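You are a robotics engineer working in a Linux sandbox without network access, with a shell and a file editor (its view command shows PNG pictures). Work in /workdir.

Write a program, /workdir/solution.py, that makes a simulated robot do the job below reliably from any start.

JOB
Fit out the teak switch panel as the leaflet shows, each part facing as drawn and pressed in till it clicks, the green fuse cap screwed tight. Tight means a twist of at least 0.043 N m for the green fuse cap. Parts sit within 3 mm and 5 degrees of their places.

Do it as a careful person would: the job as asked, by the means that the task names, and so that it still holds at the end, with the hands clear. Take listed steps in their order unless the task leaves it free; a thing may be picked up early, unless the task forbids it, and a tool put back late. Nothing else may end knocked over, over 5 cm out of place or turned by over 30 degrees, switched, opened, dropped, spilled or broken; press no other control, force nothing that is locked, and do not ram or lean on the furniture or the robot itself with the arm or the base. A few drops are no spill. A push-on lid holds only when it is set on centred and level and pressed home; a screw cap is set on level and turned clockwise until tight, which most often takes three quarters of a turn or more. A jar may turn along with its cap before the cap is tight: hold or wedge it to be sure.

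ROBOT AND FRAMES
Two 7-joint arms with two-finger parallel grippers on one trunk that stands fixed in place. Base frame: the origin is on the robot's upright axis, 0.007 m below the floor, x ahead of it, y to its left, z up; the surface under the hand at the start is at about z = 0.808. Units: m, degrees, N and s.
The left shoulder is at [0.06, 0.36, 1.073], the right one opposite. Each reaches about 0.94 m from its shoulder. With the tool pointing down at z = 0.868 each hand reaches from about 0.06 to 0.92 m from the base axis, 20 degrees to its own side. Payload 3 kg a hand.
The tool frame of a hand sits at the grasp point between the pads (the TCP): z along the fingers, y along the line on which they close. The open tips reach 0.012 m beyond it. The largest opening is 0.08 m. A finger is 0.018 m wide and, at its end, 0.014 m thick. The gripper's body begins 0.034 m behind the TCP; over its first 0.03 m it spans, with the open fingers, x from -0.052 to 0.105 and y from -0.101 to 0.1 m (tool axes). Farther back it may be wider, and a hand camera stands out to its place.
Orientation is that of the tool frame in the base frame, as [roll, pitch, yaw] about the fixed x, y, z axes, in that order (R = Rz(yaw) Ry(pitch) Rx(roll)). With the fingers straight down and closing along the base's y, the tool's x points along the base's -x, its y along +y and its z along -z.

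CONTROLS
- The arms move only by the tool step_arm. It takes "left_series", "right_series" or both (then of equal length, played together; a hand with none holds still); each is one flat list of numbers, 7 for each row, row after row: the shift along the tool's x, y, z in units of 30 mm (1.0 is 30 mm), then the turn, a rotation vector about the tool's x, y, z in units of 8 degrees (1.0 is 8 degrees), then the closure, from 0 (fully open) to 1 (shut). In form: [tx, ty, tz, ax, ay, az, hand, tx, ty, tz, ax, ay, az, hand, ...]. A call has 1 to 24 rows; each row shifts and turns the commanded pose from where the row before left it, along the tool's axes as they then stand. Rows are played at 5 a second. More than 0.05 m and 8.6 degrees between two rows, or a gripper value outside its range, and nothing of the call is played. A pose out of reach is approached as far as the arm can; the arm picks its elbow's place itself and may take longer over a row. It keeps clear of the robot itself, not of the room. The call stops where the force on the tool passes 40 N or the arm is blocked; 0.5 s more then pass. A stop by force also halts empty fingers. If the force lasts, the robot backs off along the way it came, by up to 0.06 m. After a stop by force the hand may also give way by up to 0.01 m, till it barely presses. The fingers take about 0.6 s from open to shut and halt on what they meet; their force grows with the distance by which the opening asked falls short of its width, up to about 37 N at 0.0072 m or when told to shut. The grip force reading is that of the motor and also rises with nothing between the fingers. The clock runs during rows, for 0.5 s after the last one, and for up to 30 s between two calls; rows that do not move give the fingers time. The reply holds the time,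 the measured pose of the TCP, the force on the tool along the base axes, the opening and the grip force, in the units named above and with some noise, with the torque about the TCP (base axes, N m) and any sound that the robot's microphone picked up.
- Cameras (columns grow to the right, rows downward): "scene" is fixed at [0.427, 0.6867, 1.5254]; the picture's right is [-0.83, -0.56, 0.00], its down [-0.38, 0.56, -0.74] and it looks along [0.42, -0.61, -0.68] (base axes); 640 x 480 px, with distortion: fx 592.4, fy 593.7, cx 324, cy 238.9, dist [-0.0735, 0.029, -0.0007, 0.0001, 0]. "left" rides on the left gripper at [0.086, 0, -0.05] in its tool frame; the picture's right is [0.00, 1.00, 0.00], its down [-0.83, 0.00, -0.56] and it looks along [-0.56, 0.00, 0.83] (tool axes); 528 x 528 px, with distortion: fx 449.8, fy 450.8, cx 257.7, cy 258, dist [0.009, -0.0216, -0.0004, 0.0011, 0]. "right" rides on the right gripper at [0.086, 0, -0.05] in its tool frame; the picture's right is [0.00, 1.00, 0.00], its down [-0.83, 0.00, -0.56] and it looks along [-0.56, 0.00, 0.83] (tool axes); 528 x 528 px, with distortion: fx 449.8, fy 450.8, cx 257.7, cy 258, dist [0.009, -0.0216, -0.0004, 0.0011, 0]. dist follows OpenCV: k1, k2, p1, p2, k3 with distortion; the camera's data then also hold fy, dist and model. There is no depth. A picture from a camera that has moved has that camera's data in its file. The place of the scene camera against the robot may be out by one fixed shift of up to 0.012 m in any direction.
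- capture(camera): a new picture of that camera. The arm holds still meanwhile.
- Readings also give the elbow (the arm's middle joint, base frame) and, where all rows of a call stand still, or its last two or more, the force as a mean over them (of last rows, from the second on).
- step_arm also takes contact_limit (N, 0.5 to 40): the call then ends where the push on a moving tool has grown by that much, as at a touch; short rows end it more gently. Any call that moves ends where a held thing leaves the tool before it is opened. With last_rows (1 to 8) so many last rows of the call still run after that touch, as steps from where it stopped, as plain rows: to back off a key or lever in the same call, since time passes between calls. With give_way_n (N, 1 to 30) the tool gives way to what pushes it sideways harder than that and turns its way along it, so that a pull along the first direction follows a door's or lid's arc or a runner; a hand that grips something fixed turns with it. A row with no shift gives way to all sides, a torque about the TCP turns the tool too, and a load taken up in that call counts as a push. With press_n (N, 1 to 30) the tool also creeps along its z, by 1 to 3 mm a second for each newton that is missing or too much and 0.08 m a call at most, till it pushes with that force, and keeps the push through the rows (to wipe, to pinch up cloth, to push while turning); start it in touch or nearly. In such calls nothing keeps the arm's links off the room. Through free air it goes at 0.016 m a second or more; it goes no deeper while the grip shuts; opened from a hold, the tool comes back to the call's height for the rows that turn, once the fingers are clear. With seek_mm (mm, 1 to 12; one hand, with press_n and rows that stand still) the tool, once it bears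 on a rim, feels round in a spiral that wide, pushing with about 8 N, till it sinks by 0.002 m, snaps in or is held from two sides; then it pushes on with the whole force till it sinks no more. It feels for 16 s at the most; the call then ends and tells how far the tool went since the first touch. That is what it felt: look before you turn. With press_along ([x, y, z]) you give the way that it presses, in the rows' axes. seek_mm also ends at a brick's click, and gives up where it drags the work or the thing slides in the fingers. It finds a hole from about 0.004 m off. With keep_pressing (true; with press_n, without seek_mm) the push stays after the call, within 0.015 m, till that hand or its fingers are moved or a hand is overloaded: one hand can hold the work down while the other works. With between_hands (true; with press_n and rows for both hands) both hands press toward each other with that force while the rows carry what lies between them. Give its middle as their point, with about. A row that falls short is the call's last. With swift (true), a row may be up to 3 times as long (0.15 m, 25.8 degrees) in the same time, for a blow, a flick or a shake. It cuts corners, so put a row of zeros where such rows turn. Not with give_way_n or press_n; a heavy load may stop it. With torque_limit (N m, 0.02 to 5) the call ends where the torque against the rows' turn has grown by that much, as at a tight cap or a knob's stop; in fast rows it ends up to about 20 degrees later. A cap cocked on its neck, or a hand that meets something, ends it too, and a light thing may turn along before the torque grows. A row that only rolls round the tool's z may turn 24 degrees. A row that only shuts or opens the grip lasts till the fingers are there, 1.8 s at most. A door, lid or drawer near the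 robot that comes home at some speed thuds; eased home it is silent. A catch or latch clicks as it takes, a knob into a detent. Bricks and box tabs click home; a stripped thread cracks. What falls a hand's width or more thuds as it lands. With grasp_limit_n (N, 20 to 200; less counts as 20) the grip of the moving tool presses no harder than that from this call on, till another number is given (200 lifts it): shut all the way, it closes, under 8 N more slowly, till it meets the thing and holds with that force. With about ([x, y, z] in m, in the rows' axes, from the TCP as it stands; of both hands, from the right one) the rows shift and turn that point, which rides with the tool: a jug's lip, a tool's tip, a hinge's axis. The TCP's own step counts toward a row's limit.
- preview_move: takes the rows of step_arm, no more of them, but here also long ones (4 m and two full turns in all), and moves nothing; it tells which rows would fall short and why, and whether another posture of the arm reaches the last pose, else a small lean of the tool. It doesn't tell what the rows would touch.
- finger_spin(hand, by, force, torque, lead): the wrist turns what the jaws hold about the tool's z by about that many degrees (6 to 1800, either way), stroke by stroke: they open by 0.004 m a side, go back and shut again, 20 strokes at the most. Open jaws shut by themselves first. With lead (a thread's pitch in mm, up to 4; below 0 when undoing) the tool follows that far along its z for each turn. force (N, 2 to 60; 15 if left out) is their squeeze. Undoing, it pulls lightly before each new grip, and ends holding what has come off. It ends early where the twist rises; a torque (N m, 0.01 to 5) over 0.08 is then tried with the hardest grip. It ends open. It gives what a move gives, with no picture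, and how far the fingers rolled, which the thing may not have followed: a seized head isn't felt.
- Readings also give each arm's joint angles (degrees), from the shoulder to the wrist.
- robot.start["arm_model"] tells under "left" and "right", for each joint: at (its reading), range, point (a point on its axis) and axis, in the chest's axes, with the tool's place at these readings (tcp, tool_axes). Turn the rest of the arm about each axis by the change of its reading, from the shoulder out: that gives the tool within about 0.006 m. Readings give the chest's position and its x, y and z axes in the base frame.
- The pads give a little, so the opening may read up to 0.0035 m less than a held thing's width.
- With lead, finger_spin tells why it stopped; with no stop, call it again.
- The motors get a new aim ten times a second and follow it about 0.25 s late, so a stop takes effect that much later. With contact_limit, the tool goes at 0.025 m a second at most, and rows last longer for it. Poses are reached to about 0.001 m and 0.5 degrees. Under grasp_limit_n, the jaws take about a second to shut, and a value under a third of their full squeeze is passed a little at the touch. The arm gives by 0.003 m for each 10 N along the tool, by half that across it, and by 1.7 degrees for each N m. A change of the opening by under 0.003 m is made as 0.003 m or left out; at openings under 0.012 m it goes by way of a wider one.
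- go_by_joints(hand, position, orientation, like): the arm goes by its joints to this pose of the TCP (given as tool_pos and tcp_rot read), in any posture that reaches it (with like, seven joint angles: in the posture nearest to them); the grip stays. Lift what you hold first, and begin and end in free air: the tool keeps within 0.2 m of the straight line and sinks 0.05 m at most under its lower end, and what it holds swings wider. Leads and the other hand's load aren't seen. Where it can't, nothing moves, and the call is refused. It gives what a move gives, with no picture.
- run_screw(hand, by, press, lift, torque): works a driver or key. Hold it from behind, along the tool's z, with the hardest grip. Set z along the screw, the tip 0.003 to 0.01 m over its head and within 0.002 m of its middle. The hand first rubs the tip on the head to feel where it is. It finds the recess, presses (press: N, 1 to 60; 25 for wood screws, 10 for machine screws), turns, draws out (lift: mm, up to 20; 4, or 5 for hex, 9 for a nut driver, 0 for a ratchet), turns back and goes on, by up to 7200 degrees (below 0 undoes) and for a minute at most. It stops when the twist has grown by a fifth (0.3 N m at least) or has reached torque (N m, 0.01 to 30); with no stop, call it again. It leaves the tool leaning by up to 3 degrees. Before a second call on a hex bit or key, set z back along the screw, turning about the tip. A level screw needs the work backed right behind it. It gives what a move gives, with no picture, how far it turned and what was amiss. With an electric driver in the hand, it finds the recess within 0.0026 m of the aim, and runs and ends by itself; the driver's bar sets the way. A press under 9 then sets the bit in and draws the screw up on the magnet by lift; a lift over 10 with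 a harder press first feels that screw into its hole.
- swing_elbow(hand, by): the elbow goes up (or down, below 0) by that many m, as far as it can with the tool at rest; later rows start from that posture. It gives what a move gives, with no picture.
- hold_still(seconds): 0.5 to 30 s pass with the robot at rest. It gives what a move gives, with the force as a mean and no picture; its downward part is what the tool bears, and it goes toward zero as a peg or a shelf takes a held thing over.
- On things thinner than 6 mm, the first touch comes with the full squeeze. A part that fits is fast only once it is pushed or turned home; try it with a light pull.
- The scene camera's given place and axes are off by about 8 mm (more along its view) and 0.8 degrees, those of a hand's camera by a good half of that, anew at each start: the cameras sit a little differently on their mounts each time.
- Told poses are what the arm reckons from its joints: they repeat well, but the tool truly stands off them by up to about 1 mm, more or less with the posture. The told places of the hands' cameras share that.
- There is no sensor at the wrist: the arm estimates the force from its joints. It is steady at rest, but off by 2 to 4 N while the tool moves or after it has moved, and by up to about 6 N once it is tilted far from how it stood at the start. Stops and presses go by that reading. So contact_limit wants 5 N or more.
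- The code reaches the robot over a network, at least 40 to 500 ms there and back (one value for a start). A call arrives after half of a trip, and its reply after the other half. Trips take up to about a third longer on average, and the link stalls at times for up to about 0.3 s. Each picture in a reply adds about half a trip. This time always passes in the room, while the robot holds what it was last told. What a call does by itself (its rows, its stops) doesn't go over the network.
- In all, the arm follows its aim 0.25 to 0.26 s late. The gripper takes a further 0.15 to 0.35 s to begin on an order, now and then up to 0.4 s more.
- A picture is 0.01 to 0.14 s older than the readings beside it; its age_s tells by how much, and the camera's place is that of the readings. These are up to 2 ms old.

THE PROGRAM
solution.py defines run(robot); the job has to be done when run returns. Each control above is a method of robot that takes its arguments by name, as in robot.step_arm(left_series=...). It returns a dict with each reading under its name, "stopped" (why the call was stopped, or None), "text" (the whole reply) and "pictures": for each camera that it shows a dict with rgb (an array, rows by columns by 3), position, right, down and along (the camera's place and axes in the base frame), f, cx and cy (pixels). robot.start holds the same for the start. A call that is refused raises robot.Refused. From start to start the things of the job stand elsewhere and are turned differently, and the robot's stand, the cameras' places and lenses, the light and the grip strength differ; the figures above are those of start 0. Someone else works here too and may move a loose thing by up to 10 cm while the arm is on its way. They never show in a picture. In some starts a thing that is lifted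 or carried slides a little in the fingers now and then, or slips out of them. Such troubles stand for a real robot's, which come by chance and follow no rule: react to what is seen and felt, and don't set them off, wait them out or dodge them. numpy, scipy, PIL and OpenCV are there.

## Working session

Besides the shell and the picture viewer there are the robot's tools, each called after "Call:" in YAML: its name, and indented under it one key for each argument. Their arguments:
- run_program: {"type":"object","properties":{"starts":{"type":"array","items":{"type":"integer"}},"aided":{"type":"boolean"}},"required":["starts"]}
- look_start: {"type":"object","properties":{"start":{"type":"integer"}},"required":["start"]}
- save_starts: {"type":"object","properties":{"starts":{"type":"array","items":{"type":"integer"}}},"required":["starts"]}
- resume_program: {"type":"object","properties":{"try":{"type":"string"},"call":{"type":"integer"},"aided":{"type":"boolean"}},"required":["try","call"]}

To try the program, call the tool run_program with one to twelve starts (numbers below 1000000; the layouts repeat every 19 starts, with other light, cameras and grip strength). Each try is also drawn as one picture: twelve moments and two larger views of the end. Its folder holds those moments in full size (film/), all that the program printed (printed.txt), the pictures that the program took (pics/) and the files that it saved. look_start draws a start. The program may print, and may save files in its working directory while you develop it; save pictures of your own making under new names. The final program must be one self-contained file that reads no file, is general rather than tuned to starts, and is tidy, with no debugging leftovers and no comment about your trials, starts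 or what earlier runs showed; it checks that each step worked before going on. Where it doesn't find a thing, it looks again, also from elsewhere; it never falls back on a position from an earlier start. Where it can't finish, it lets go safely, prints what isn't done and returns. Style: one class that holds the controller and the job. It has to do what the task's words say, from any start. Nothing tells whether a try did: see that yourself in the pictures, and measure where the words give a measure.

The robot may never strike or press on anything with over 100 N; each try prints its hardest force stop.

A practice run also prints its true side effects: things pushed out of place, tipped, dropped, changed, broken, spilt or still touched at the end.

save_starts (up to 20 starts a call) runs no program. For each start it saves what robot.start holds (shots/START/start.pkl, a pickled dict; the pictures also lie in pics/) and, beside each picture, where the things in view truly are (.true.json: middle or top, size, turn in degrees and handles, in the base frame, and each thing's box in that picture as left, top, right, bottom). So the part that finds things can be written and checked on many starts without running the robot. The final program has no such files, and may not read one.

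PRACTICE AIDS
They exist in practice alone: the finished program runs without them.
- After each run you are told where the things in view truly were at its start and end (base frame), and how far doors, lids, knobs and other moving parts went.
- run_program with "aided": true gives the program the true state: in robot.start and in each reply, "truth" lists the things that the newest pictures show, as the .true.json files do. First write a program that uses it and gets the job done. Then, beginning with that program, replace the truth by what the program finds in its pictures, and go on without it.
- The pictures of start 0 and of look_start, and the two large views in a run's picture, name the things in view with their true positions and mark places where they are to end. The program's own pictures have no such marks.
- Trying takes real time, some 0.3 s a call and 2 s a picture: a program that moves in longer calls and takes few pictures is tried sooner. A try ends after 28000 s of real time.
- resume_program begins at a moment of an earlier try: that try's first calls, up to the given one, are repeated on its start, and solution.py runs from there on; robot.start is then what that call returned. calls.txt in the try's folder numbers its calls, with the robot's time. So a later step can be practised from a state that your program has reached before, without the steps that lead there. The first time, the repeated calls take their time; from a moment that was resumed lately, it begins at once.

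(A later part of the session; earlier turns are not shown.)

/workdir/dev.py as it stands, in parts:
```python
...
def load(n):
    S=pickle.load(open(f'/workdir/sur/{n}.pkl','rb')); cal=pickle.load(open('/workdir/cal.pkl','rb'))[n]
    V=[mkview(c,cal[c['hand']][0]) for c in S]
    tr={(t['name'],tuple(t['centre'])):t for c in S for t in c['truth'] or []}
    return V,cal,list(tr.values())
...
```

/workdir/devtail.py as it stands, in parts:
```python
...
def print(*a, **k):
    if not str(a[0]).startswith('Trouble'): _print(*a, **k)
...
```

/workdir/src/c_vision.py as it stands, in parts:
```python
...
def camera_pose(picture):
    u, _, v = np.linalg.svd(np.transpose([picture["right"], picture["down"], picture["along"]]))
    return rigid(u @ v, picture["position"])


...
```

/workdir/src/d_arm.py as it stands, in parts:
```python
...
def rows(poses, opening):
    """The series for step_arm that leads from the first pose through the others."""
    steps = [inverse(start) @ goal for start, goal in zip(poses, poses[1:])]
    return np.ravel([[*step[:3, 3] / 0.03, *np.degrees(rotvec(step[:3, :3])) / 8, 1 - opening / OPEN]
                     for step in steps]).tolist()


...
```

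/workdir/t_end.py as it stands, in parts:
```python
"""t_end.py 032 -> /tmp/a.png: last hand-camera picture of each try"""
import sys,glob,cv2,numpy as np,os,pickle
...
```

Call:
run_program:
  starts: [49,50,51,52,53,54,55,56,57,58,59,60]
  aided: false

```text
start 49: the program ran to its end; ended at 2479 s after 1167 calls; force stops 0; side effects: none; picture: runs/034_start49/film.png
truly, at the start (base frame, m): pilot lamp module middle [0.825, -0.238, 0.82], turned 169.0 degrees; fuse holder module middle [0.688, -0.215, 0.825], turned -52.0 degrees; white switch module middle [0.666, 0.293, 0.82], turned -14.0 degrees; white switch module middle [0.622, 0.158, 0.819], turned -176.0 degrees; white switch module middle [0.732, 0.26, 0.82], turned 89.0 degrees; white switch module middle [0.822, 0.293, 0.82], turned -100.0 degrees; fan regulator module middle [0.752, 0.173, 0.83], turned 176.0 degrees; red main switch module middle [0.754, -0.244, 0.827], turned 86.0 degrees; grey blank module middle [0.687, 0.16, 0.82], turned 82.0 degrees; white switch module middle [0.65, -0.297, 0.82], turned -12.0 degrees; socket module middle [0.743, -0.315, 0.825], turned -101.0 degrees; white switch module middle [0.895, -0.38, 0.82], turned -93.0 degrees; blue bell push module middle [0.653, 0.227, 0.82], turned -146.0 degrees; blue cover frame middle [0.91, 0.208, 0.814], turned -1.0 degrees; blue cover frame middle [0.898, -0.312, 0.814], turned -1.0 degrees; green fuse cap middle [0.832, -0.366, 0.818], turned 30.0 degrees
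truly, at the end (base frame, m): pilot lamp module middle [0.787, 0.028, 0.85], turned -92.0 degrees; fuse holder module middle [0.787, 0.005, 0.85], turned -91.0 degrees; white switch module middle [0.7, -0.039, 0.851], turned -91.0 degrees; white switch module middle [0.785, -0.064, 0.851], turned -91.0 degrees; white switch module middle [0.784, -0.087, 0.851], turned -92.0 degrees; white switch module middle [0.785, -0.041, 0.852], turned -91.0 degrees; fan regulator module middle [0.783, -0.121, 0.854], turned -91.0 degrees; red main switch module middle [0.702, 0.019, 0.851], turned -91.0 degrees; grey blank module middle [0.701, -0.016, 0.85], turned 89.0 degrees; white switch module middle [0.786, -0.018, 0.852], turned -91.0 degrees; socket module middle [0.699, -0.073, 0.849], turned -91.0 degrees; white switch module middle [0.698, -0.108, 0.852], turned -91.0 degrees; blue bell push module middle [0.698, -0.131, 0.851], turned 89.0 degrees; blue cover frame middle [0.7, -0.05, 0.86], turned -91.0 degrees; blue cover frame middle [0.785, -0.052, 0.86], turned 89.0 degrees; green fuse cap middle [0.786, 0.005, 0.871], turned -140.0 degrees
Trouble: the right arm does not get to where it has to look.
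Trouble: the fingers met something over the switch.
Trouble: the right arm was stopped: stopped in row 3 (right hand): the arm was blocked (hand on something outside); the commanded pose is now the measured one.
All parts have clicked home and the fuse cap is tight.

start 50: the program ran to its end; ended at 2092 s after 1047 calls; force stops 0; side effects: none; picture: runs/034_start50/film.png
truly, at the start (base frame, m): pilot lamp module middle [0.601, -0.366, 0.817], turned -58.0 degrees; fuse holder module middle [0.781, -0.246, 0.816], turned 78.0 degrees; white switch module middle [0.614, 0.144, 0.817], turned -10.0 degrees; white switch module middle [0.662, 0.271, 0.817], turned 120.0 degrees; white switch module middle [0.785, 0.097, 0.817], turned 96.0 degrees; white switch module middle [0.732, 0.251, 0.824], turned -125.0 degrees; fan regulator module middle [0.683, 0.111, 0.827], turned 148.0 degrees; red main switch module middle [0.683, -0.228, 0.824], turned -93.0 degrees; grey blank module middle [0.74, 0.201, 0.822], turned -92.0 degrees; white switch module middle [0.613, -0.252, 0.824], turned -117.0 degrees; socket module middle [0.869, -0.417, 0.822], turned -166.0 degrees; white switch module middle [0.703, -0.332, 0.817], turned 52.0 degrees; blue bell push module middle [0.65, 0.209, 0.824], turned -82.0 degrees; blue cover frame middle [0.906, 0.203, 0.811], turned 0.0 degrees; blue cover frame middle [0.857, -0.334, 0.811], turned -5.0 degrees; green fuse cap middle [0.829, -0.32, 0.815], turned -34.0 degrees
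truly, at the end (base frame, m): pilot lamp module middle [0.769, 0.019, 0.847], turned 85.0 degrees; fuse holder module middle [0.767, -0.003, 0.847], turned -95.0 degrees; white switch module middle [0.763, -0.049, 0.849], turned -95.0 degrees; white switch module middle [0.76, -0.095, 0.848], turned -95.0 degrees; white switch module middle [0.679, -0.042, 0.848], turned -95.0 degrees; white switch module middle [0.673, -0.111, 0.848], turned -94.0 degrees; fan regulator module middle [0.757, -0.129, 0.851], turned -95.0 degrees; red main switch module middle [0.683, 0.015, 0.848], turned -95.0 degrees; grey blank module middle [0.681, -0.019, 0.846], turned -95.0 degrees; white switch module middle [0.765, -0.026, 0.849], turned -95.0 degrees; socket module middle [0.676, -0.077, 0.846], turned -95.0 degrees; white switch module middle [0.761, -0.072, 0.849], turned -95.0 degrees; blue bell push module middle [0.671, -0.134, 0.848], turned -94.0 degrees; blue cover frame middle [0.678, -0.054, 0.857], turned -95.0 degrees; blue cover frame middle [0.762, -0.061, 0.857], turned 85.0 degrees; green fuse cap middle [0.767, -0.003, 0.868], turned -165.0 degrees
Trouble: the fuse holder is no longer where it was.
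Trouble: the switch has left the fingers.
All parts have clicked home and the fuse cap is tight.

start 51: the program ran to its end; ended at 2418 s after 1187 calls; force stops 0; side effects: sb fuse on the floor; picture: runs/034_start51/film.png
truly, at the start (base frame, m): pilot lamp module middle [0.669, -0.265, 0.806], turned 63.0 degrees; fuse holder module middle [0.888, -0.47, 0.805], turned -54.0 degrees; white switch module middle [0.656, 0.058, 0.813], turned -97.0 degrees; white switch module middle [0.718, 0.211, 0.806], turned -130.0 degrees; white switch module middle [0.65, 0.144, 0.806], turned 59.0 degrees; white switch module middle [0.924, 0.218, 0.806], turned 116.0 degrees; fan regulator module middle [0.735, 0.113, 0.816], turned -104.0 degrees; red main switch module middle [0.783, -0.285, 0.813], turned -19.0 degrees; grey blank module middle [0.828, 0.231, 0.805], turned -148.0 degrees; white switch module middle [0.573, -0.301, 0.805], turned 173.0 degrees; socket module middle [0.699, -0.353, 0.811], turned -106.0 degrees; white switch module middle [0.622, -0.406, 0.806], turned 16.0 degrees; blue bell push module middle [0.801, 0.061, 0.806], turned 122.0 degrees; blue cover frame middle [0.891, 0.146, 0.8], turned -6.0 degrees; blue cover frame middle [0.849, -0.378, 0.8], turned -6.0 degrees; green fuse cap middle [0.769, -0.377, 0.804], turned -23.0 degrees
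truly, at the end (base frame, m): pilot lamp module middle [0.768, -0.029, 0.837], turned 84.0 degrees; fuse holder module middle [0.506, 0.084, 0.005], turned 129.0 degrees; white switch module middle [0.656, 0.058, 0.813], turned -97.0 degrees; white switch module middle [0.718, 0.211, 0.806], turned -130.0 degrees; white switch module middle [0.65, 0.144, 0.806], turned 58.0 degrees; white switch module middle [0.924, 0.218, 0.806], turned 116.0 degrees; fan regulator module middle [0.735, 0.113, 0.816], turned -104.0 degrees; red main switch module middle [0.783, -0.285, 0.813], turned -19.0 degrees; grey blank module middle [0.828, 0.231, 0.805], turned -148.0 degrees; white switch module middle [0.573, -0.301, 0.805], turned 173.0 degrees; socket module middle [0.699, -0.353, 0.811], turned -106.0 degrees; white switch module middle [0.622, -0.406, 0.806], turned 16.0 degrees; blue bell push module middle [0.801, 0.061, 0.806], turned 122.0 degrees; blue cover frame middle [0.891, 0.146, 0.8], turned -6.0 degrees; blue cover frame middle [0.849, -0.378, 0.8], turned -6.0 degrees; green fuse cap middle [0.769, -0.377, 0.804], turned -23.0 degrees
Trouble: the fuse holder has left the fingers.
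Trouble: no fuse holder is in sight.
Trouble: no fuse holder is in sight.
Trouble: no fuse holder is in sight.
Trouble: no fuse holder is in sight.
Trouble: no fuse holder is in sight.
Trouble: no fuse holder is in sight.
Trouble: no fuse holder is in sight.
Trouble: no fuse holder is in sight.
Trouble: no fuse holder is in sight.
Trouble: no fuse holder is in sight.
Trouble: no fuse holder is in sight.
Stopping: the fuse holder could not be fitted. Left to fit: fuse holder, switch, switch, switch, switch, regulator, main switch, blank, switch, socket, switch, bell push, cover frame, cover frame, socket guard, knob, fuse cap.

start 52: the program ran to its end; ended at 2506 s after 1227 calls; force stops 0; side effects: none; picture: runs/034_start52/film.png
truly, at the start (base frame, m): pilot lamp module middle [0.664, -0.142, 0.803], turned 172.0 degrees; fuse holder module middle [0.596, -0.277, 0.803], turned -149.0 degrees; white switch module middle [0.661, 0.307, 0.803], turned -112.0 degrees; white switch module middle [0.847, 0.381, 0.803], turned -125.0 degrees; white switch module middle [0.753, 0.328, 0.803], turned 150.0 degrees; white switch module middle [0.687, 0.39, 0.803], turned 135.0 degrees; fan regulator module middle [0.731, 0.261, 0.814], turned -97.0 degrees; red main switch module middle [0.719, -0.137, 0.811], turned -96.0 degrees; grey blank module middle [0.962, 0.369, 0.803], turned -8.0 degrees; white switch module middle [0.602, -0.162, 0.803], turned 132.0 degrees; socket module middle [0.713, -0.223, 0.809], turned -89.0 degrees; white switch module middle [0.828, -0.325, 0.803], turned 85.0 degrees; blue bell push module middle [0.776, 0.41, 0.803], turned -2.0 degrees; blue cover frame middle [0.908, 0.291, 0.797], turned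 -5.0 degrees; blue cover frame middle [0.867, -0.227, 0.797], turned -5.0 degrees; green fuse cap middle [0.801, -0.12, 0.801], turned 64.0 degrees
truly, at the end (base frame, m): pilot lamp module middle [0.775, 0.12, 0.834], turned 86.0 degrees; fuse holder module middle [0.773, 0.097, 0.833], turned 86.0 degrees; white switch module middle [0.771, 0.074, 0.835], turned -94.0 degrees; white switch module middle [0.679, -0.011, 0.835], turned -94.0 degrees; white switch module middle [0.685, 0.058, 0.835], turned -94.0 degrees; white switch module middle [0.769, 0.051, 0.835], turned -94.0 degrees; fan regulator module middle [0.763, -0.029, 0.838], turned -94.0 degrees; red main switch module middle [0.689, 0.115, 0.835], turned -94.0 degrees; grey blank module middle [0.687, 0.081, 0.833], turned -94.0 degrees; white switch module middle [0.768, 0.029, 0.835], turned -94.0 degrees; socket module middle [0.682, 0.024, 0.833], turned -94.0 degrees; white switch module middle [0.766, 0.006, 0.835], turned -95.0 degrees; blue bell push module middle [0.678, -0.034, 0.835], turned 86.0 degrees; blue cover frame middle [0.684, 0.046, 0.843], turned 86.0 degrees; blue cover frame middle [0.769, 0.04, 0.843], turned 85.0 degrees; green fuse cap middle [0.773, 0.097, 0.854], turned -103.0 degrees
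Trouble: the pilot lamp is no longer where it was.
Trouble: the fingers met something over the pilot lamp.
Trouble: the right arm finds no way.
Trouble: the right arm finds no way.
All parts have clicked home and the fuse cap is tight.

start 53: the program ran to its end; ended at 2170 s after 1051 calls; force stops 0; side effects: none; picture: runs/034_start53/film.png
truly, at the start (base frame, m): pilot lamp module middle [0.613, -0.18, 0.815], turned -70.0 degrees; fuse holder module middle [0.921, -0.357, 0.815], turned -50.0 degrees; white switch module middle [0.689, 0.186, 0.823], turned -119.0 degrees; white switch module middle [0.601, 0.227, 0.815], turned 49.0 degrees; white switch module middle [0.932, 0.313, 0.815], turned 47.0 degrees; white switch module middle [0.783, 0.325, 0.815], turned -160.0 degrees; fan regulator module middle [0.762, 0.166, 0.826], turned -15.0 degrees; red main switch module middle [0.762, -0.198, 0.823], turned -52.0 degrees; grey blank module middle [0.855, 0.333, 0.815], turned -4.0 degrees; white switch module middle [0.624, -0.278, 0.815], turned -130.0 degrees; socket module middle [0.696, -0.281, 0.821], turned -82.0 degrees; white switch module middle [0.57, -0.354, 0.815], turned -163.0 degrees; blue bell push module middle [0.713, 0.269, 0.815], turned 28.0 degrees; blue cover frame middle [0.88, 0.238, 0.809], turned -2.0 degrees; blue cover frame middle [0.864, -0.281, 0.809], turned -2.0 degrees; green fuse cap middle [0.807, -0.367, 0.813], turned -27.0 degrees
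truly, at the end (base frame, m): pilot lamp module middle [0.755, 0.061, 0.846], turned 89.0 degrees; fuse holder module middle [0.754, 0.038, 0.845], turned -92.0 degrees; white switch module middle [0.753, 0.015, 0.847], turned -92.0 degrees; white switch module middle [0.752, -0.031, 0.847], turned -92.0 degrees; white switch module middle [0.666, -0.075, 0.847], turned -92.0 degrees; white switch module middle [0.751, -0.054, 0.848], turned -92.0 degrees; fan regulator module middle [0.751, -0.089, 0.85], turned -92.0 degrees; red main switch module middle [0.669, 0.051, 0.847], turned -92.0 degrees; grey blank module middle [0.669, 0.017, 0.846], turned 88.0 degrees; white switch module middle [0.668, -0.006, 0.847], turned -92.0 degrees; socket module middle [0.667, -0.041, 0.845], turned -92.0 degrees; white switch module middle [0.753, -0.008, 0.847], turned -92.0 degrees; blue bell push module middle [0.665, -0.098, 0.846], turned 88.0 degrees; blue cover frame middle [0.668, -0.018, 0.855], turned 89.0 degrees; blue cover frame middle [0.753, -0.02, 0.855], turned 88.0 degrees; green fuse cap middle [0.754, 0.038, 0.866], turned -79.0 degrees
Trouble: the pilot lamp is no longer where it was.
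All parts have clicked home and the fuse cap is tight.

start 54: the program ran to its end; ended at 2357 s after 1101 calls; force stops 0; side effects: none; picture: runs/034_start54/film.png
truly, at the start (base frame, m): pilot lamp module middle [0.848, -0.355, 0.802], turned -22.0 degrees; fuse holder module middle [0.665, -0.292, 0.807], turned -116.0 degrees; white switch module middle [0.914, 0.33, 0.802], turned 54.0 degrees; white switch module middle [0.817, 0.337, 0.802], turned 72.0 degrees; white switch module middle [0.622, 0.306, 0.802], turned 110.0 degrees; white switch module middle [0.752, 0.176, 0.809], turned -111.0 degrees; fan regulator module middle [0.638, 0.164, 0.812], turned -128.0 degrees; red main switch module middle [0.744, -0.19, 0.809], turned -100.0 degrees; grey blank module middle [0.712, 0.242, 0.802], turned 113.0 degrees; white switch module middle [0.584, -0.361, 0.8], turned -178.0 degrees; socket module middle [0.633, -0.219, 0.807], turned -88.0 degrees; white switch module middle [0.649, -0.359, 0.809], turned -90.0 degrees; blue bell push module middle [0.643, 0.24, 0.802], turned -20.0 degrees; blue cover frame middle [0.88, 0.24, 0.796], turned -1.0 degrees; blue cover frame middle [0.873, -0.28, 0.796], turned -1.0 degrees; green fuse cap middle [0.904, -0.348, 0.8], turned 128.0 degrees
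truly, at the end (base frame, m): pilot lamp module middle [0.76, 0.063, 0.832], turned 90.0 degrees; fuse holder module middle [0.761, 0.04, 0.832], turned 90.0 degrees; white switch module middle [0.676, -0.007, 0.834], turned -90.0 degrees; white switch module middle [0.761, -0.052, 0.833], turned -90.0 degrees; white switch module middle [0.761, -0.029, 0.833], turned -90.0 degrees; white switch module middle [0.761, -0.006, 0.833], turned -90.0 degrees; fan regulator module middle [0.761, -0.086, 0.836], turned -90.0 degrees; red main switch module middle [0.675, 0.051, 0.833], turned -90.0 degrees; grey blank module middle [0.676, 0.016, 0.831], turned 90.0 degrees; white switch module middle [0.676, -0.076, 0.834], turned -90.0 degrees; socket module middle [0.676, -0.041, 0.831], turned -90.0 degrees; white switch module middle [0.76, 0.017, 0.833], turned -90.0 degrees; blue bell push module middle [0.676, -0.099, 0.833], turned -90.0 degrees; blue cover frame middle [0.676, -0.018, 0.842], turned -89.0 degrees; blue cover frame middle [0.761, -0.017, 0.842], turned 90.0 degrees; green fuse cap middle [0.761, 0.04, 0.852], turned -60.0 degrees
Trouble: the pilot lamp is no longer where it was.
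Trouble: the switch is no longer where it was.
Trouble: the cover frame has left the fingers.
All parts have clicked home and the fuse cap is tight.

start 55: the program ran to its end; ended at 2176 s after 1106 calls; force stops 0; side effects: none; picture: runs/034_start55/film.png
truly, at the start (base frame, m): pilot lamp module middle [0.593, -0.133, 0.81], turned 44.0 degrees; fuse holder module middle [0.579, 0.023, 0.81], turned -173.0 degrees; white switch module middle [0.668, 0.22, 0.818], turned -111.0 degrees; white switch module middle [0.639, 0.282, 0.81], turned 79.0 degrees; white switch module middle [0.817, 0.221, 0.81], turned -57.0 degrees; white switch module middle [0.748, 0.38, 0.81], turned 85.0 degrees; fan regulator module middle [0.737, 0.222, 0.821], turned -98.0 degrees; red main switch module middle [0.733, -0.127, 0.818], turned 15.0 degrees; grey blank module middle [0.872, 0.403, 0.81], turned 58.0 degrees; white switch module middle [0.632, -0.211, 0.81], turned 116.0 degrees; socket module middle [0.661, -0.146, 0.816], turned 81.0 degrees; white switch module middle [0.577, -0.311, 0.81], turned 80.0 degrees; blue bell push module middle [0.725, 0.293, 0.81], turned -15.0 degrees; blue cover frame middle [0.896, 0.293, 0.804], turned -6.0 degrees; blue cover frame middle [0.825, -0.229, 0.804], turned -2.0 degrees; green fuse cap middle [0.633, -0.315, 0.808], turned 180.0 degrees
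truly, at the end (base frame, m): pilot lamp module middle [0.741, 0.236, 0.841], turned -86.0 degrees; fuse holder module middle [0.743, 0.213, 0.841], turned 94.0 degrees; white switch module middle [0.744, 0.19, 0.843], turned -86.0 degrees; white switch module middle [0.75, 0.121, 0.842], turned -86.0 degrees; white switch module middle [0.667, 0.092, 0.842], turned -86.0 degrees; white switch module middle [0.748, 0.144, 0.842], turned -86.0 degrees; fan regulator module middle [0.752, 0.086, 0.845], turned -86.0 degrees; red main switch module middle [0.657, 0.218, 0.842], turned -86.0 degrees; grey blank module middle [0.66, 0.183, 0.84], turned 94.0 degrees; white switch module middle [0.746, 0.167, 0.843], turned -86.0 degrees; socket module middle [0.664, 0.126, 0.84], turned -86.0 degrees; white switch module middle [0.661, 0.16, 0.842], turned -86.0 degrees; blue bell push module middle [0.668, 0.069, 0.841], turned -86.0 degrees; blue cover frame middle [0.662, 0.149, 0.85], turned -86.0 degrees; blue cover frame middle [0.747, 0.155, 0.85], turned 94.0 degrees; green fuse cap middle [0.742, 0.213, 0.861], turned -76.0 degrees
Trouble: the left arm falls short of its aim.
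Trouble: the switch has left the fingers.
All parts have clicked home and the fuse cap is tight.

start 56: the program ran to its end; ended at 2199 s after 1050 calls; force stops 0; side effects: none; picture: runs/034_start56/film.png
truly, at the start (base frame, m): pilot lamp module middle [0.668, -0.167, 0.811], turned -96.0 degrees; fuse holder module middle [0.666, -0.291, 0.81], turned -92.0 degrees; white switch module middle [0.753, 0.265, 0.804], turned 73.0 degrees; white switch module middle [0.654, 0.217, 0.804], turned 64.0 degrees; white switch module middle [0.675, 0.362, 0.804], turned 177.0 degrees; white switch module middle [0.725, 0.172, 0.804], turned 140.0 degrees; fan regulator module middle [0.821, 0.168, 0.815], turned 2.0 degrees; red main switch module middle [0.772, -0.175, 0.812], turned -110.0 degrees; grey blank module middle [0.895, 0.355, 0.804], turned 74.0 degrees; white switch module middle [0.689, -0.233, 0.804], turned -158.0 degrees; socket module middle [0.754, -0.258, 0.81], turned -94.0 degrees; white switch module middle [0.627, -0.233, 0.804], turned 61.0 degrees; blue bell push module middle [0.629, 0.291, 0.804], turned -165.0 degrees; blue cover frame middle [0.908, 0.278, 0.798], turned 0.0 degrees; blue cover frame middle [0.898, -0.26, 0.798], turned -1.0 degrees; green fuse cap middle [0.906, -0.323, 0.802], turned -95.0 degrees
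truly, at the end (base frame, m): pilot lamp module middle [0.783, 0.081, 0.835], turned -90.0 degrees; fuse holder module middle [0.783, 0.058, 0.834], turned -91.0 degrees; white switch module middle [0.782, -0.011, 0.836], turned -91.0 degrees; white switch module middle [0.782, -0.034, 0.836], turned -91.0 degrees; white switch module middle [0.782, 0.012, 0.837], turned -91.0 degrees; white switch module middle [0.697, -0.056, 0.837], turned -91.0 degrees; fan regulator module middle [0.781, -0.069, 0.839], turned -91.0 degrees; red main switch module middle [0.698, 0.07, 0.836], turned -91.0 degrees; grey blank module middle [0.698, 0.036, 0.834], turned -90.0 degrees; white switch module middle [0.697, 0.013, 0.837], turned -91.0 degrees; socket module middle [0.697, -0.022, 0.834], turned -91.0 degrees; white switch module middle [0.782, 0.035, 0.836], turned -90.0 degrees; blue bell push module middle [0.697, -0.079, 0.835], turned 90.0 degrees; blue cover frame middle [0.697, 0.001, 0.845], turned -91.0 degrees; blue cover frame middle [0.782, 0.0, 0.845], turned 89.0 degrees; green fuse cap middle [0.783, 0.058, 0.855], turned -54.0 degrees
Trouble: the switch is no longer where it was.
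All parts have clicked home and the fuse cap is tight.

start 57: the program ran to its end; ended at 2129 s after 1146 calls; force stops 0; side effects: none; picture: runs/034_start57/film.png
truly, at the start (base frame, m): pilot lamp module middle [0.673, -0.128, 0.815], turned -103.0 degrees; fuse holder module middle [0.652, -0.207, 0.808], turned 139.0 degrees; white switch module middle [0.654, 0.212, 0.816], turned -101.0 degrees; white switch module middle [0.653, 0.279, 0.808], turned 36.0 degrees; white switch module middle [0.741, 0.376, 0.808], turned 94.0 degrees; white switch module middle [0.723, 0.327, 0.808], turned 51.0 degrees; fan regulator module middle [0.772, 0.205, 0.819], turned -85.0 degrees; red main switch module middle [0.756, -0.182, 0.816], turned -104.0 degrees; grey blank module middle [0.78, 0.274, 0.808], turned 179.0 degrees; white switch module middle [0.885, -0.3, 0.808], turned 124.0 degrees; socket module middle [0.825, -0.153, 0.814], turned 85.0 degrees; white switch module middle [0.669, -0.287, 0.808], turned 55.0 degrees; blue bell push module middle [0.912, 0.377, 0.808], turned -152.0 degrees; blue cover frame middle [0.91, 0.297, 0.802], turned 0.0 degrees; blue cover frame middle [0.909, -0.223, 0.802], turned 0.0 degrees; green fuse cap middle [0.976, -0.286, 0.806], turned -110.0 degrees
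truly, at the end (base frame, m): pilot lamp module middle [0.79, 0.117, 0.839], turned -90.0 degrees; fuse holder module middle [0.79, 0.094, 0.839], turned -90.0 degrees; white switch module middle [0.79, 0.071, 0.84], turned -90.0 degrees; white switch module middle [0.79, 0.048, 0.84], turned -89.0 degrees; white switch module middle [0.79, 0.025, 0.841], turned -90.0 degrees; white switch module middle [0.791, 0.002, 0.84], turned -90.0 degrees; fan regulator module middle [0.79, -0.033, 0.843], turned -90.0 degrees; red main switch module middle [0.705, 0.105, 0.84], turned -90.0 degrees; grey blank module middle [0.705, 0.071, 0.838], turned -90.0 degrees; white switch module middle [0.706, -0.021, 0.84], turned -90.0 degrees; socket module middle [0.705, 0.013, 0.838], turned -90.0 degrees; white switch module middle [0.705, 0.048, 0.841], turned -90.0 degrees; blue bell push module middle [0.706, -0.044, 0.84], turned 90.0 degrees; blue cover frame middle [0.705, 0.036, 0.849], turned 90.0 degrees; blue cover frame middle [0.79, 0.036, 0.849], turned 90.0 degrees; green fuse cap middle [0.79, 0.094, 0.859], turned 180.0 degrees
Trouble: the switch has left the fingers.
Trouble: the regulator has left the fingers.
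All parts have clicked home and the fuse cap is tight.

start 58: the program ran to its end; ended at 4137 s after 2010 calls; force stops 0; side effects: sb switch1 on the floor; picture: runs/034_start58/film.png
truly, at the start (base frame, m): pilot lamp module middle [0.747, -0.145, 0.818], turned 178.0 degrees; fuse holder module middle [0.632, -0.356, 0.817], turned 84.0 degrees; white switch module middle [0.595, 0.315, 0.818], turned -6.0 degrees; white switch module middle [0.823, 0.405, 0.818], turned -86.0 degrees; white switch module middle [0.893, 0.381, 0.818], turned 99.0 degrees; white switch module middle [0.753, 0.372, 0.818], turned 68.0 degrees; fan regulator module middle [0.677, 0.253, 0.828], turned -54.0 degrees; red main switch module middle [0.638, -0.288, 0.825], turned 139.0 degrees; grey blank module middle [0.754, 0.192, 0.817], turned -2.0 degrees; white switch module middle [0.614, -0.226, 0.818], turned -86.0 degrees; socket module middle [0.727, -0.21, 0.823], turned 94.0 degrees; white switch module middle [0.609, -0.173, 0.818], turned 129.0 degrees; blue bell push module middle [0.681, 0.369, 0.818], turned -82.0 degrees; blue cover frame middle [0.859, 0.29, 0.812], turned 2.0 degrees; blue cover frame middle [0.88, -0.23, 0.812], turned 2.0 degrees; green fuse cap middle [0.676, -0.153, 0.816], turned -72.0 degrees
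truly, at the end (base frame, m): pilot lamp module middle [0.748, 0.104, 0.848], turned -88.0 degrees; fuse holder module middle [0.748, 0.081, 0.848], turned -88.0 degrees; white switch module middle [0.347, 1.013, 0.025], turned -1.0 degrees; white switch module middle [0.751, 0.012, 0.85], turned -88.0 degrees; white switch module middle [0.665, 0.032, 0.849], turned -88.0 degrees; white switch module middle [0.749, 0.058, 0.85], turned -88.0 degrees; red main switch module middle [0.663, 0.089, 0.849], turned -88.0 degrees; grey blank module middle [0.665, 0.055, 0.848], turned -88.0 degrees; white switch module middle [0.75, 0.035, 0.849], turned -88.0 degrees; socket module middle [0.666, -0.003, 0.847], turned -88.0 degrees; blue cover frame middle [0.859, 0.29, 0.812], turned 2.0 degrees; blue cover frame middle [0.88, -0.23, 0.812], turned 2.0 degrees; green fuse cap middle [0.676, -0.153, 0.816], turned -72.0 degrees; scorched batten holder middle [0.545, -0.576, 0.923], turned 2.0 degrees; parts jar middle [0.617, -0.873, 0.952], turned 2.0 degrees; insulating tape middle [0.844, -0.554, 0.929], turned 2.0 degrees
Trouble: the fuse holder is no longer where it was.
Trouble: the switch has left the fingers.
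Trouble: the switch is no longer where it was.
Trouble: the blank is not made out in the fingers.
Trouble: no switch is in sight.
Trouble: no switch is in sight.
Trouble: no switch is in sight.
Trouble: no switch is in sight.
Trouble: no switch is in sight.
Trouble: no switch is in sight.
Trouble: no switch is in sight.
Trouble: no switch is in sight.
Trouble: no switch is in sight.
Trouble: no switch is in sight.
Trouble: no switch is in sight.
Trouble: no switch is in sight.
Stopping: the switch could not be fitted. Left to fit: switch, bell push, cover frame, cover frame, socket guard, knob, fuse cap.

start 59: the program ran to its end; ended at 2264 s after 1084 calls; force stops 0; side effects: none; picture: runs/034_start59/film.png
truly, at the start (base frame, m): pilot lamp module middle [0.803, -0.385, 0.817], turned -47.0 degrees; fuse holder module middle [0.608, -0.35, 0.817], turned 18.0 degrees; white switch module middle [0.598, 0.146, 0.817], turned 64.0 degrees; white switch module middle [0.8, 0.138, 0.817], turned 19.0 degrees; white switch module middle [0.595, 0.206, 0.817], turned -109.0 degrees; white switch module middle [0.736, 0.159, 0.817], turned -176.0 degrees; fan regulator module middle [0.729, 0.227, 0.828], turned -9.0 degrees; red main switch module middle [0.876, -0.39, 0.825], turned -153.0 degrees; grey blank module middle [0.83, 0.32, 0.817], turned -52.0 degrees; white switch module middle [0.677, -0.191, 0.825], turned -121.0 degrees; socket module middle [0.704, -0.266, 0.823], turned -110.0 degrees; white switch module middle [0.564, -0.205, 0.817], turned -178.0 degrees; blue bell push module middle [0.661, 0.165, 0.817], turned 80.0 degrees; blue cover frame middle [0.877, 0.238, 0.812], turned -6.0 degrees; blue cover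 frame middle [0.85, -0.298, 0.812], turned -3.0 degrees; green fuse cap middle [0.856, -0.286, 0.816], turned -172.0 degrees
truly, at the end (base frame, m): pilot lamp module middle [0.752, 0.047, 0.848], turned -94.0 degrees; fuse holder module middle [0.751, 0.024, 0.847], turned -94.0 degrees; white switch module middle [0.745, -0.068, 0.85], turned -94.0 degrees; white switch module middle [0.659, -0.086, 0.85], turned -94.0 degrees; white switch module middle [0.746, -0.045, 0.849], turned -94.0 degrees; white switch module middle [0.663, -0.017, 0.849], turned -94.0 degrees; fan regulator module middle [0.743, -0.103, 0.852], turned -94.0 degrees; red main switch module middle [0.667, 0.041, 0.849], turned -94.0 degrees; grey blank module middle [0.665, 0.006, 0.847], turned -94.0 degrees; white switch module middle [0.749, 0.001, 0.85], turned -94.0 degrees; socket module middle [0.661, -0.051, 0.847], turned -94.0 degrees; white switch module middle [0.748, -0.022, 0.849], turned -94.0 degrees; blue bell push module middle [0.657, -0.109, 0.849], turned -94.0 degrees; blue cover frame middle [0.662, -0.028, 0.858], turned 87.0 degrees; blue cover frame middle [0.747, -0.034, 0.858], turned -94.0 degrees; green fuse cap middle [0.751, 0.024, 0.868], turned -76.0 degrees
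Trouble: the fuse holder is no longer where it was.
Trouble: the cover frame is not made out in the fingers.
All parts have clicked home and the fuse cap is tight.

start 60: the program ran to its end; ended at 1997 s after 1012 calls; force stops 0; side effects: none; picture: runs/034_start60/film.png
truly, at the start (base frame, m): pilot lamp module middle [0.653, -0.226, 0.815], turned 150.0 degrees; fuse holder module middle [0.826, -0.233, 0.815], turned 116.0 degrees; white switch module middle [0.649, 0.126, 0.815], turned -155.0 degrees; white switch module middle [0.734, 0.304, 0.815], turned -129.0 degrees; white switch module middle [0.683, 0.215, 0.815], turned -3.0 degrees; white switch module middle [0.931, 0.316, 0.815], turned 1.0 degrees; fan regulator module middle [0.837, 0.133, 0.826], turned 5.0 degrees; red main switch module middle [0.65, -0.304, 0.823], turned 24.0 degrees; grey blank module middle [0.756, 0.117, 0.815], turned -61.0 degrees; white switch module middle [0.614, -0.08, 0.815], turned -176.0 degrees; socket module middle [0.739, -0.234, 0.821], turned 159.0 degrees; white switch module middle [0.674, -0.391, 0.815], turned 8.0 degrees; blue bell push module middle [0.619, 0.026, 0.815], turned -96.0 degrees; blue cover frame middle [0.913, 0.231, 0.809], turned 6.0 degrees; blue cover frame middle [0.902, -0.311, 0.809], turned -1.0 degrees; green fuse cap middle [0.826, -0.311, 0.813], turned -125.0 degrees
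truly, at the end (base frame, m): pilot lamp module middle [0.789, 0.029, 0.846], turned 88.0 degrees; fuse holder module middle [0.789, 0.006, 0.845], turned 89.0 degrees; white switch module middle [0.704, -0.039, 0.848], turned -91.0 degrees; white switch module middle [0.788, -0.063, 0.847], turned -91.0 degrees; white switch module middle [0.789, -0.017, 0.847], turned -91.0 degrees; white switch module middle [0.788, -0.086, 0.847], turned -91.0 degrees; fan regulator module middle [0.787, -0.121, 0.85], turned -91.0 degrees; red main switch module middle [0.704, 0.019, 0.847], turned -91.0 degrees; grey blank module middle [0.704, -0.016, 0.845], turned 89.0 degrees; white switch module middle [0.788, -0.04, 0.848], turned -91.0 degrees; socket module middle [0.703, -0.073, 0.845], turned -91.0 degrees; white switch module middle [0.702, -0.108, 0.847], turned -91.0 degrees; blue bell push module middle [0.702, -0.131, 0.847], turned -91.0 degrees; blue cover frame middle [0.703, -0.05, 0.855], turned -91.0 degrees; blue cover frame middle [0.788, -0.052, 0.855], turned 89.0 degrees; green fuse cap middle [0.789, 0.005, 0.866], turned 72.0 degrees
All parts have clicked home and the fuse cap is tight.
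```

```bash
cd /workdir
python - <<'E'
import glob,re,pickle,numpy as np
for f in sorted(glob.glob('runs/0*/log.txt')):
    r=f.split('/')[1]
    if r[:3] in('030','031'): continue
    L=open(f).read().split('\n')
    for i,l in enumerate(L):
        if 'has left the fingers' in l:
            st=[x for x in L[max(0,i-2):i] if 'left the tool' in x]
            pk=[x for x in L[:i] if 'pick #' in x and '!!' not in x][-1:]
            sv=[x for x in L[i:] if 'survey' in x][:1]
            try: T=pickle.load(open(sorted(glob.glob(f'runs/{r}/s*.pkl'))[0],'rb'))['table']
            except Exception: continue
            p=''
            if st:
                p=np.array(re.search(r'\[(.*?)\]',st[0]).group(1).split(),float)/1000; p=((np.linalg.inv(T)@np.r_[p,1])[:3]*1000).round(); p=f"{st[0].split()[0]} {re.search(r'row \d+',st[0]).group()} {p}"
            print(r[:3]+r[9:],re.sub(r' +',' ',re.sub(r'cost.*? w|tcp.*|\.\d','',pk[0]))[6:] if pk else '','|',p or l.split()[1:3],'|',sv[0][18:75] if sv else '')
E
```

```text
0163 #120 left fuse holder [ -81 -174 11] 45/54 35v > 50 final  | #129 row 4 [ -96. -172.   48.] | } cover fr 161,-258 1.0; switch -125,-30 0.2; cover fr 16
0213 #205 left fuse holder [ -82 -175 11] 45/54 45v > 40 final  | #218 row 5 [ -88. -165.  100.] | } fuse hol 64,-26,32 up0.9 r2.17 #262 cpu 148
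0218 #812 right bell push [-39 -80 48] 45/54 2 > 0 [ -26 -212 22. ]  | #822 row 10 [ -31. -154.   88.] | } bell pus -23,-135,50 up1.0 r2.01 #865 cpu 185
0218 #988 right bell push [ -22 -135. 48. ] 45/54 2 > 0 [ -50 -239 22. ]  | #1000 row 7 [ -28. -161.  116.] | } bell pus -29,-158,49 up1.0 r2.02 #1043 cpu 221
0222 #152 right fuse holder [ 3 -290 11] 45/54 35v > 50 final  | #162 row 6 [   7. -271.  100.] | } fuse hol 28,-346,24 up-1.0 r1.82 #204 cpu 109
0222 #712 left switch [ 24 193. 11. ] 45/54 4 > 5 [-42 300 11. ]  | ['check_hold', '#721'] | } switch 22,194,11 up0.1 r2.06 #765 cpu 355
0225 #81 right pilot lamp [ -97 -186 11. ] 45/66 29v > 55 final  | #91 row 6 [ -94. -183.  125.] | 'pilot lamp': 1}  #173 cpu 185
0270 #492 right main switch [ 9 -216 22. ] 45/54 0 > 0 final  | #502 row 4 [  10. -217.   61.] | } main swi 9,-210,22 up1.0 r1.57 #545 cpu 224
02715 #626 left switch [210. 334 10] 36/45 51 > 50 [-77 265 11. ]  | #640 row 8 [140. 270.  55.] | } switch 162,277,18 up-0.0 r1.88 #686 cpu 205
02715 #705 right switch [ -72 -281 10] 45/54 25v > 60 final  | #718 row 12 [  34. -220.   97.] | } switch 37,-218,11 up0.1 r1.96 #762 cpu 245
02921 #328 left switch [-116 166 11. ] 45/54 6v > 5 [-67 315 11. ]  | #344 row 1 [-74. 312.  53.] | } switch -64,315,11 up0.1 r1.95 #389 cpu 187
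02921 #511 left blank [101 362 10] 45/54 45v > 40 final  | #524 row 13 [ 93. 220. 120.] | } blank 155,233,11 up-0.0 r1.72 #568 cpu 231
02921 #924 right bell push [-42 282 10] 45/54 30v > 55 final  | #939 row 5 [-41. 277. 101.] | } bell pus 20,271,22 up1.0 r1.94 #982 cpu 409
02922 #1031 right cover frame [ 52 -227 -0] 60/69 10 > 10 final  | #1044 row 5 [  51. -226.   98.] | } cover fr 58,-224,-1 up1.0 r2.28 #1087 cpu 423
02924 #425 right main switch [ -9. -183 22] 45/54 0 > 0 final  | #439 row 10 [-29. -39. 101.] | } main swi -24,-68,68 up1.0 r1.73; fuse cap 72,-188,8 up-
02924 #875 right socket guard [ 150 -353 7] 21/41 42 > 40 final  | ['check_hold', '#891'] | } socket g -29,-219,8 up1.0 r1.97 #944 cpu 354
02936 #780 right socket guard [ 148 -343 7] 21/41 10 > 10 final  | #794 row 7 [ 135. -323.   99.] | } socket g 71,-295,10 up-0.3 r1.74 #837 cpu 286
03239 #137 right fuse holder [ -91 -380 11] 45/54 5 > 5 [ -42 -253. 11. ]  | #150 row 19 [  34. -220.   70.] | } fuse hol 107,-195,11 up-1.0 r1.76 #199 cpu 116
```

```bash
cd /workdir && python - <<'E'
import glob,json,os,numpy as np
for r,lo,hi in(('034_start51',130,190),('034_start55',0,45)):
    fs=sorted(glob.glob(f'runs/{r}/pics/*.json'),key=lambda f:int(os.path.basename(f).split('_')[0]))
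    print(r,[os.path.basename(f)[:-5] for f in fs if lo<=int(os.path.basename(f).split('_')[0])<=hi])
E
cat x_drop.py
```

```text
034_start51 ['134_left', '138_left', '154_left', '157_left', '174_left', '190_right']
034_start55 ['000_left', '000_scene', '000_right', '004_right', '008_right', '012_right', '015_right', '019_right', '024_right', '031_left', '034_left', '038_left', '041_left']
# dev harness: opens the fingers now and then during a carry, to exercise the recovery
_rng = np.random.default_rng(); _follow = PanelFitter.follow
def _dropping(J, arm, poses):
    if arm.held and traceback.extract_stack()[-3].name == 'carry' and _rng.random() < 0.3:
        k = min(len(poses), 1 + int(_rng.random() * 1.4 * len(poses)))
        J.play(arm, poses[:k]); part = arm.held; arm.held = None
        J.set_grip(arm, part.width + .012); J.set_grip(arm, 0); arm.held = part
        log('DROPPED', part.name, _mm(J, arm.aim))
        raise RuntimeError('test drop')
    return _follow(J, arm, poses)
PanelFitter.follow = _dropping
```

```bash
cd /workdir && cat > t_pics.py <<'E'
"""t_pics.py 034_51:100-160 ... : montage of a try's pictures (turned upright) with TCP positions"""
import glob,json,os,sys,cv2,numpy as np
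T=[]
for a in sys.argv[1:]:
    r,n=a.split(':'); lo,hi=(list(map(int,n.split('-')))*2)[:2] if '-' in n else (int(n),int(n)); r=r.replace('_','_start')
    for f in sorted(glob.glob(f'runs/{r}/pics/*.json'),key=lambda f:int(os.path.basename(f).split('_')[0])):
        if lo<=int(os.path.basename(f).split('_')[0])<=hi:
            d=json.load(open(f)); D,A=np.array(d['down']),np.array(d['along']); x=-.83*D-.56*A; z=-.56*D+.83*A; p=np.array(d['position'])-.086*x+.05*z
            im=cv2.imread(f[:-4]+'png'); im=cv2.resize(im if 'scene' in f else im[::-1,::-1],(300,300),interpolation=cv2.INTER_AREA)
            for k,t in enumerate((r[9:]+' '+os.path.basename(f)[:-5],'%.0f %.0f %.0f z %.2f %.2f'%(*p*1000,*z[:2]))): cv2.putText(im,t,(3,14+16*k),0,.5,(0,0,0),3); cv2.putText(im,t,(3,14+16*k),0,.5,(0,255,255),1)
            T.append(im)
while len(T)%5 and len(T)>5: T.append(0*T[0])
cv2.imwrite('/tmp/a.png',np.vstack([np.hstack(T[i:i+5]) for i in range(0,len(T),5)]))
E
ls runs/034_start51/pics | grep png | sort -n | sed -n 24,42p | tr '\n' ' '; sed -n 125,165p runs/034_start51/calls.txt | tr '\n' ';' | sed 's/ s / /g; s/step_arm/S/g'; python t_pics.py 034_51:134-174 034_55:0-24
```

```text
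091_right.png 094_right.png 098_right.png 103_right.png 110_right.png 116_right.png 127_left.png 134_left.png 138_left.png 154_left.png 157_left.png 174_left.png 190_right.png 202_right.png 209_right.png 216_right.png 226_left.png 232_left.png 244_left.png 125 225.3 S;126 226.3 S;127 226.9 preview_move;128 228.1 S;129 229.1 S;130 229.2 capture;131 230.6 preview_move;132 231.8 S;133 231.9 capture;134 234.5 S;135 235.9 S;136 237.1 S;137 238.3 S;138 239.5 S;139 240.7 S;140 241.8 S;141 245.8 S;142 246.5 S;143 248.8 S;144 250.4 S;145 252.0 S;146 252.2 preview_move;147 253.9 S;148 254.0 capture;149 256.1 S;150 259.1 S;151 259.9 S;152 260.9 S;153 261.9 S;154 262.9 S;155 263.9 S;156 265.5 S;157 275.0 S;158 277.2 S;159 277.4 preview_move;160 282.7 S;161 283.7 S;162 283.8 capture;163 284.2 preview_move;164 288.0 S;165 293.2 S;
```

View /tmp/a.png

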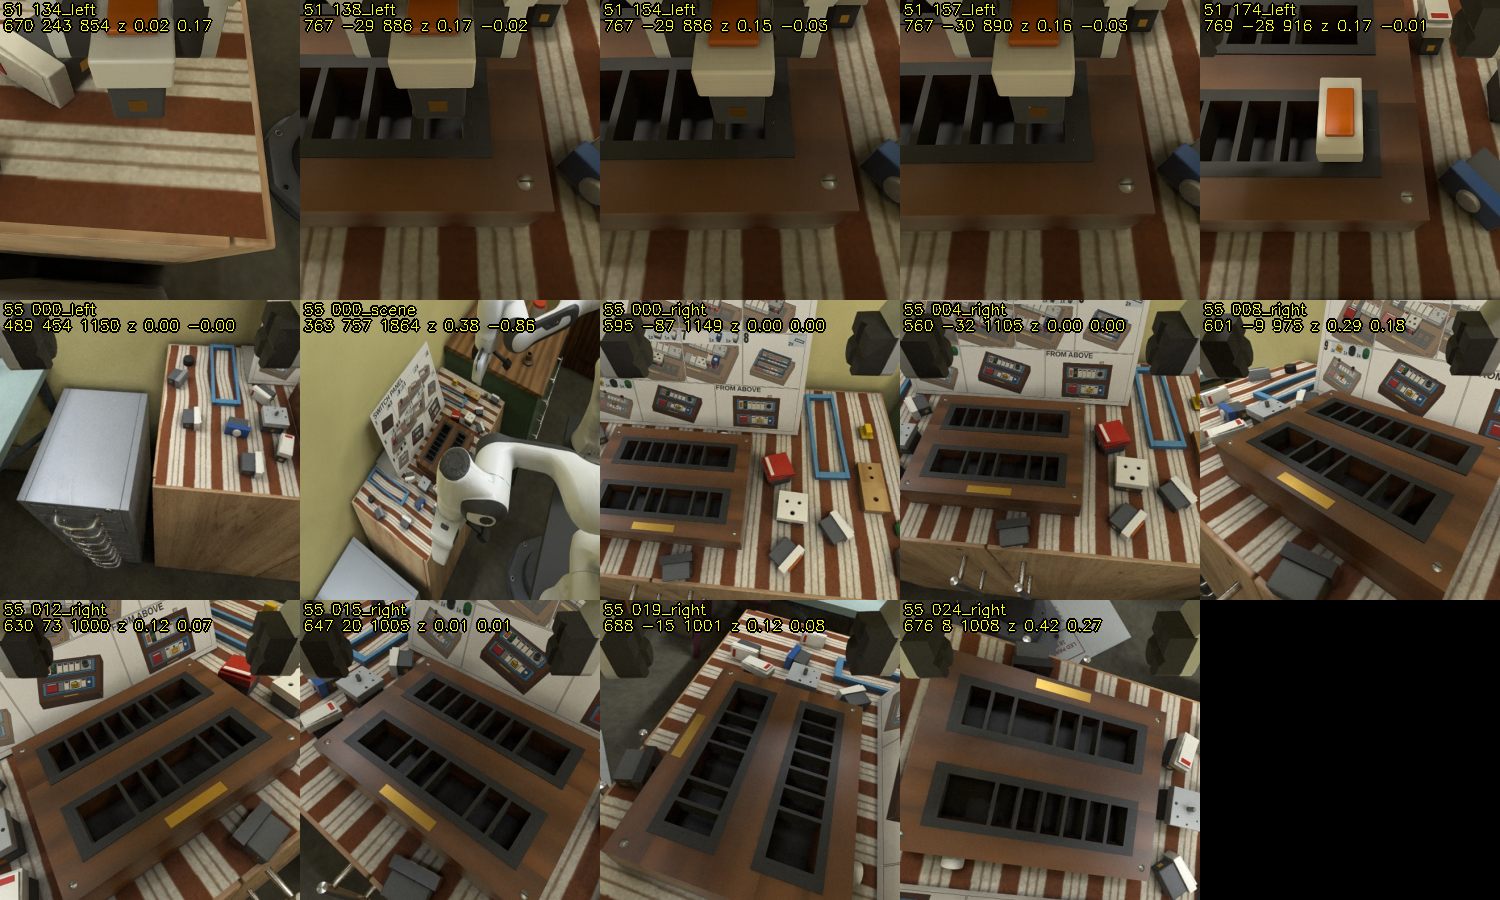

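```bash
cd /workdir && python t_pics.py 034_51:190-262 && cp /tmp/a.png /tmp/b.png; python - <<'E'
import glob,json,os,numpy as np
r='034_start55'
for f in sorted(glob.glob(f'runs/{r}/pics/*.json'),key=lambda f:int(os.path.basename(f).split('_')[0]))[24:62]:
    d=json.load(open(f)); D,A=np.array(d['down']),np.array(d['along']); x=-.83*D-.56*A; z=-.56*D+.83*A; p=np.array(d['position'])-.086*x+.05*z
    print(os.path.basename(f)[:5],(p*1000).round().astype(int).tolist(),end='; ')
E
```

```text
092_r [664, -199, 1012]; 096_r [598, -231, 1033]; 100_r [578, -148, 864]; 107_r [584, -143, 851]; 113_r [756, 116, 894]; 132_l [758, 126, 919]; 147_l [582, 23, 876]; 153_l [590, 23, 847]; 159_l [660, 361, 845]; 167_l [653, 367, 858]; 174_l [659, 363, 846]; 178_l [758, 108, 890]; 194_l [755, 100, 920]; 207_l [669, 221, 860]; 213_l [669, 220, 860]; 235_l [785, 359, 1034]; 238_l [742, 410, 1008]; 241_l [595, 165, 1025]; 245_l [793, 322, 1018]; 248_l [724, 290, 1013]; 251_l [663, 341, 1035]; 257_r [721, -268, 1033]; 260_r [657, -313, 1003]; 263_r [574, -36, 1025]; 266_r [723, -255, 1015]; 270_r [655, -204, 1011]; 273_r [598, -238, 1033]; 278_l [669, 360, 864]; 284_l [670, 360, 865]; 287_l [745, 191, 896]; 302_l [745, 191, 924]; 318_r [642, -228, 864]; 325_r [640, -223, 851]; 330_r [745, 157, 895]; 347_l [745, 169, 923]; 364_l [748, 382, 860]; 370_l [746, 379, 845]; 374_l [664, 389, 846]; 
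```

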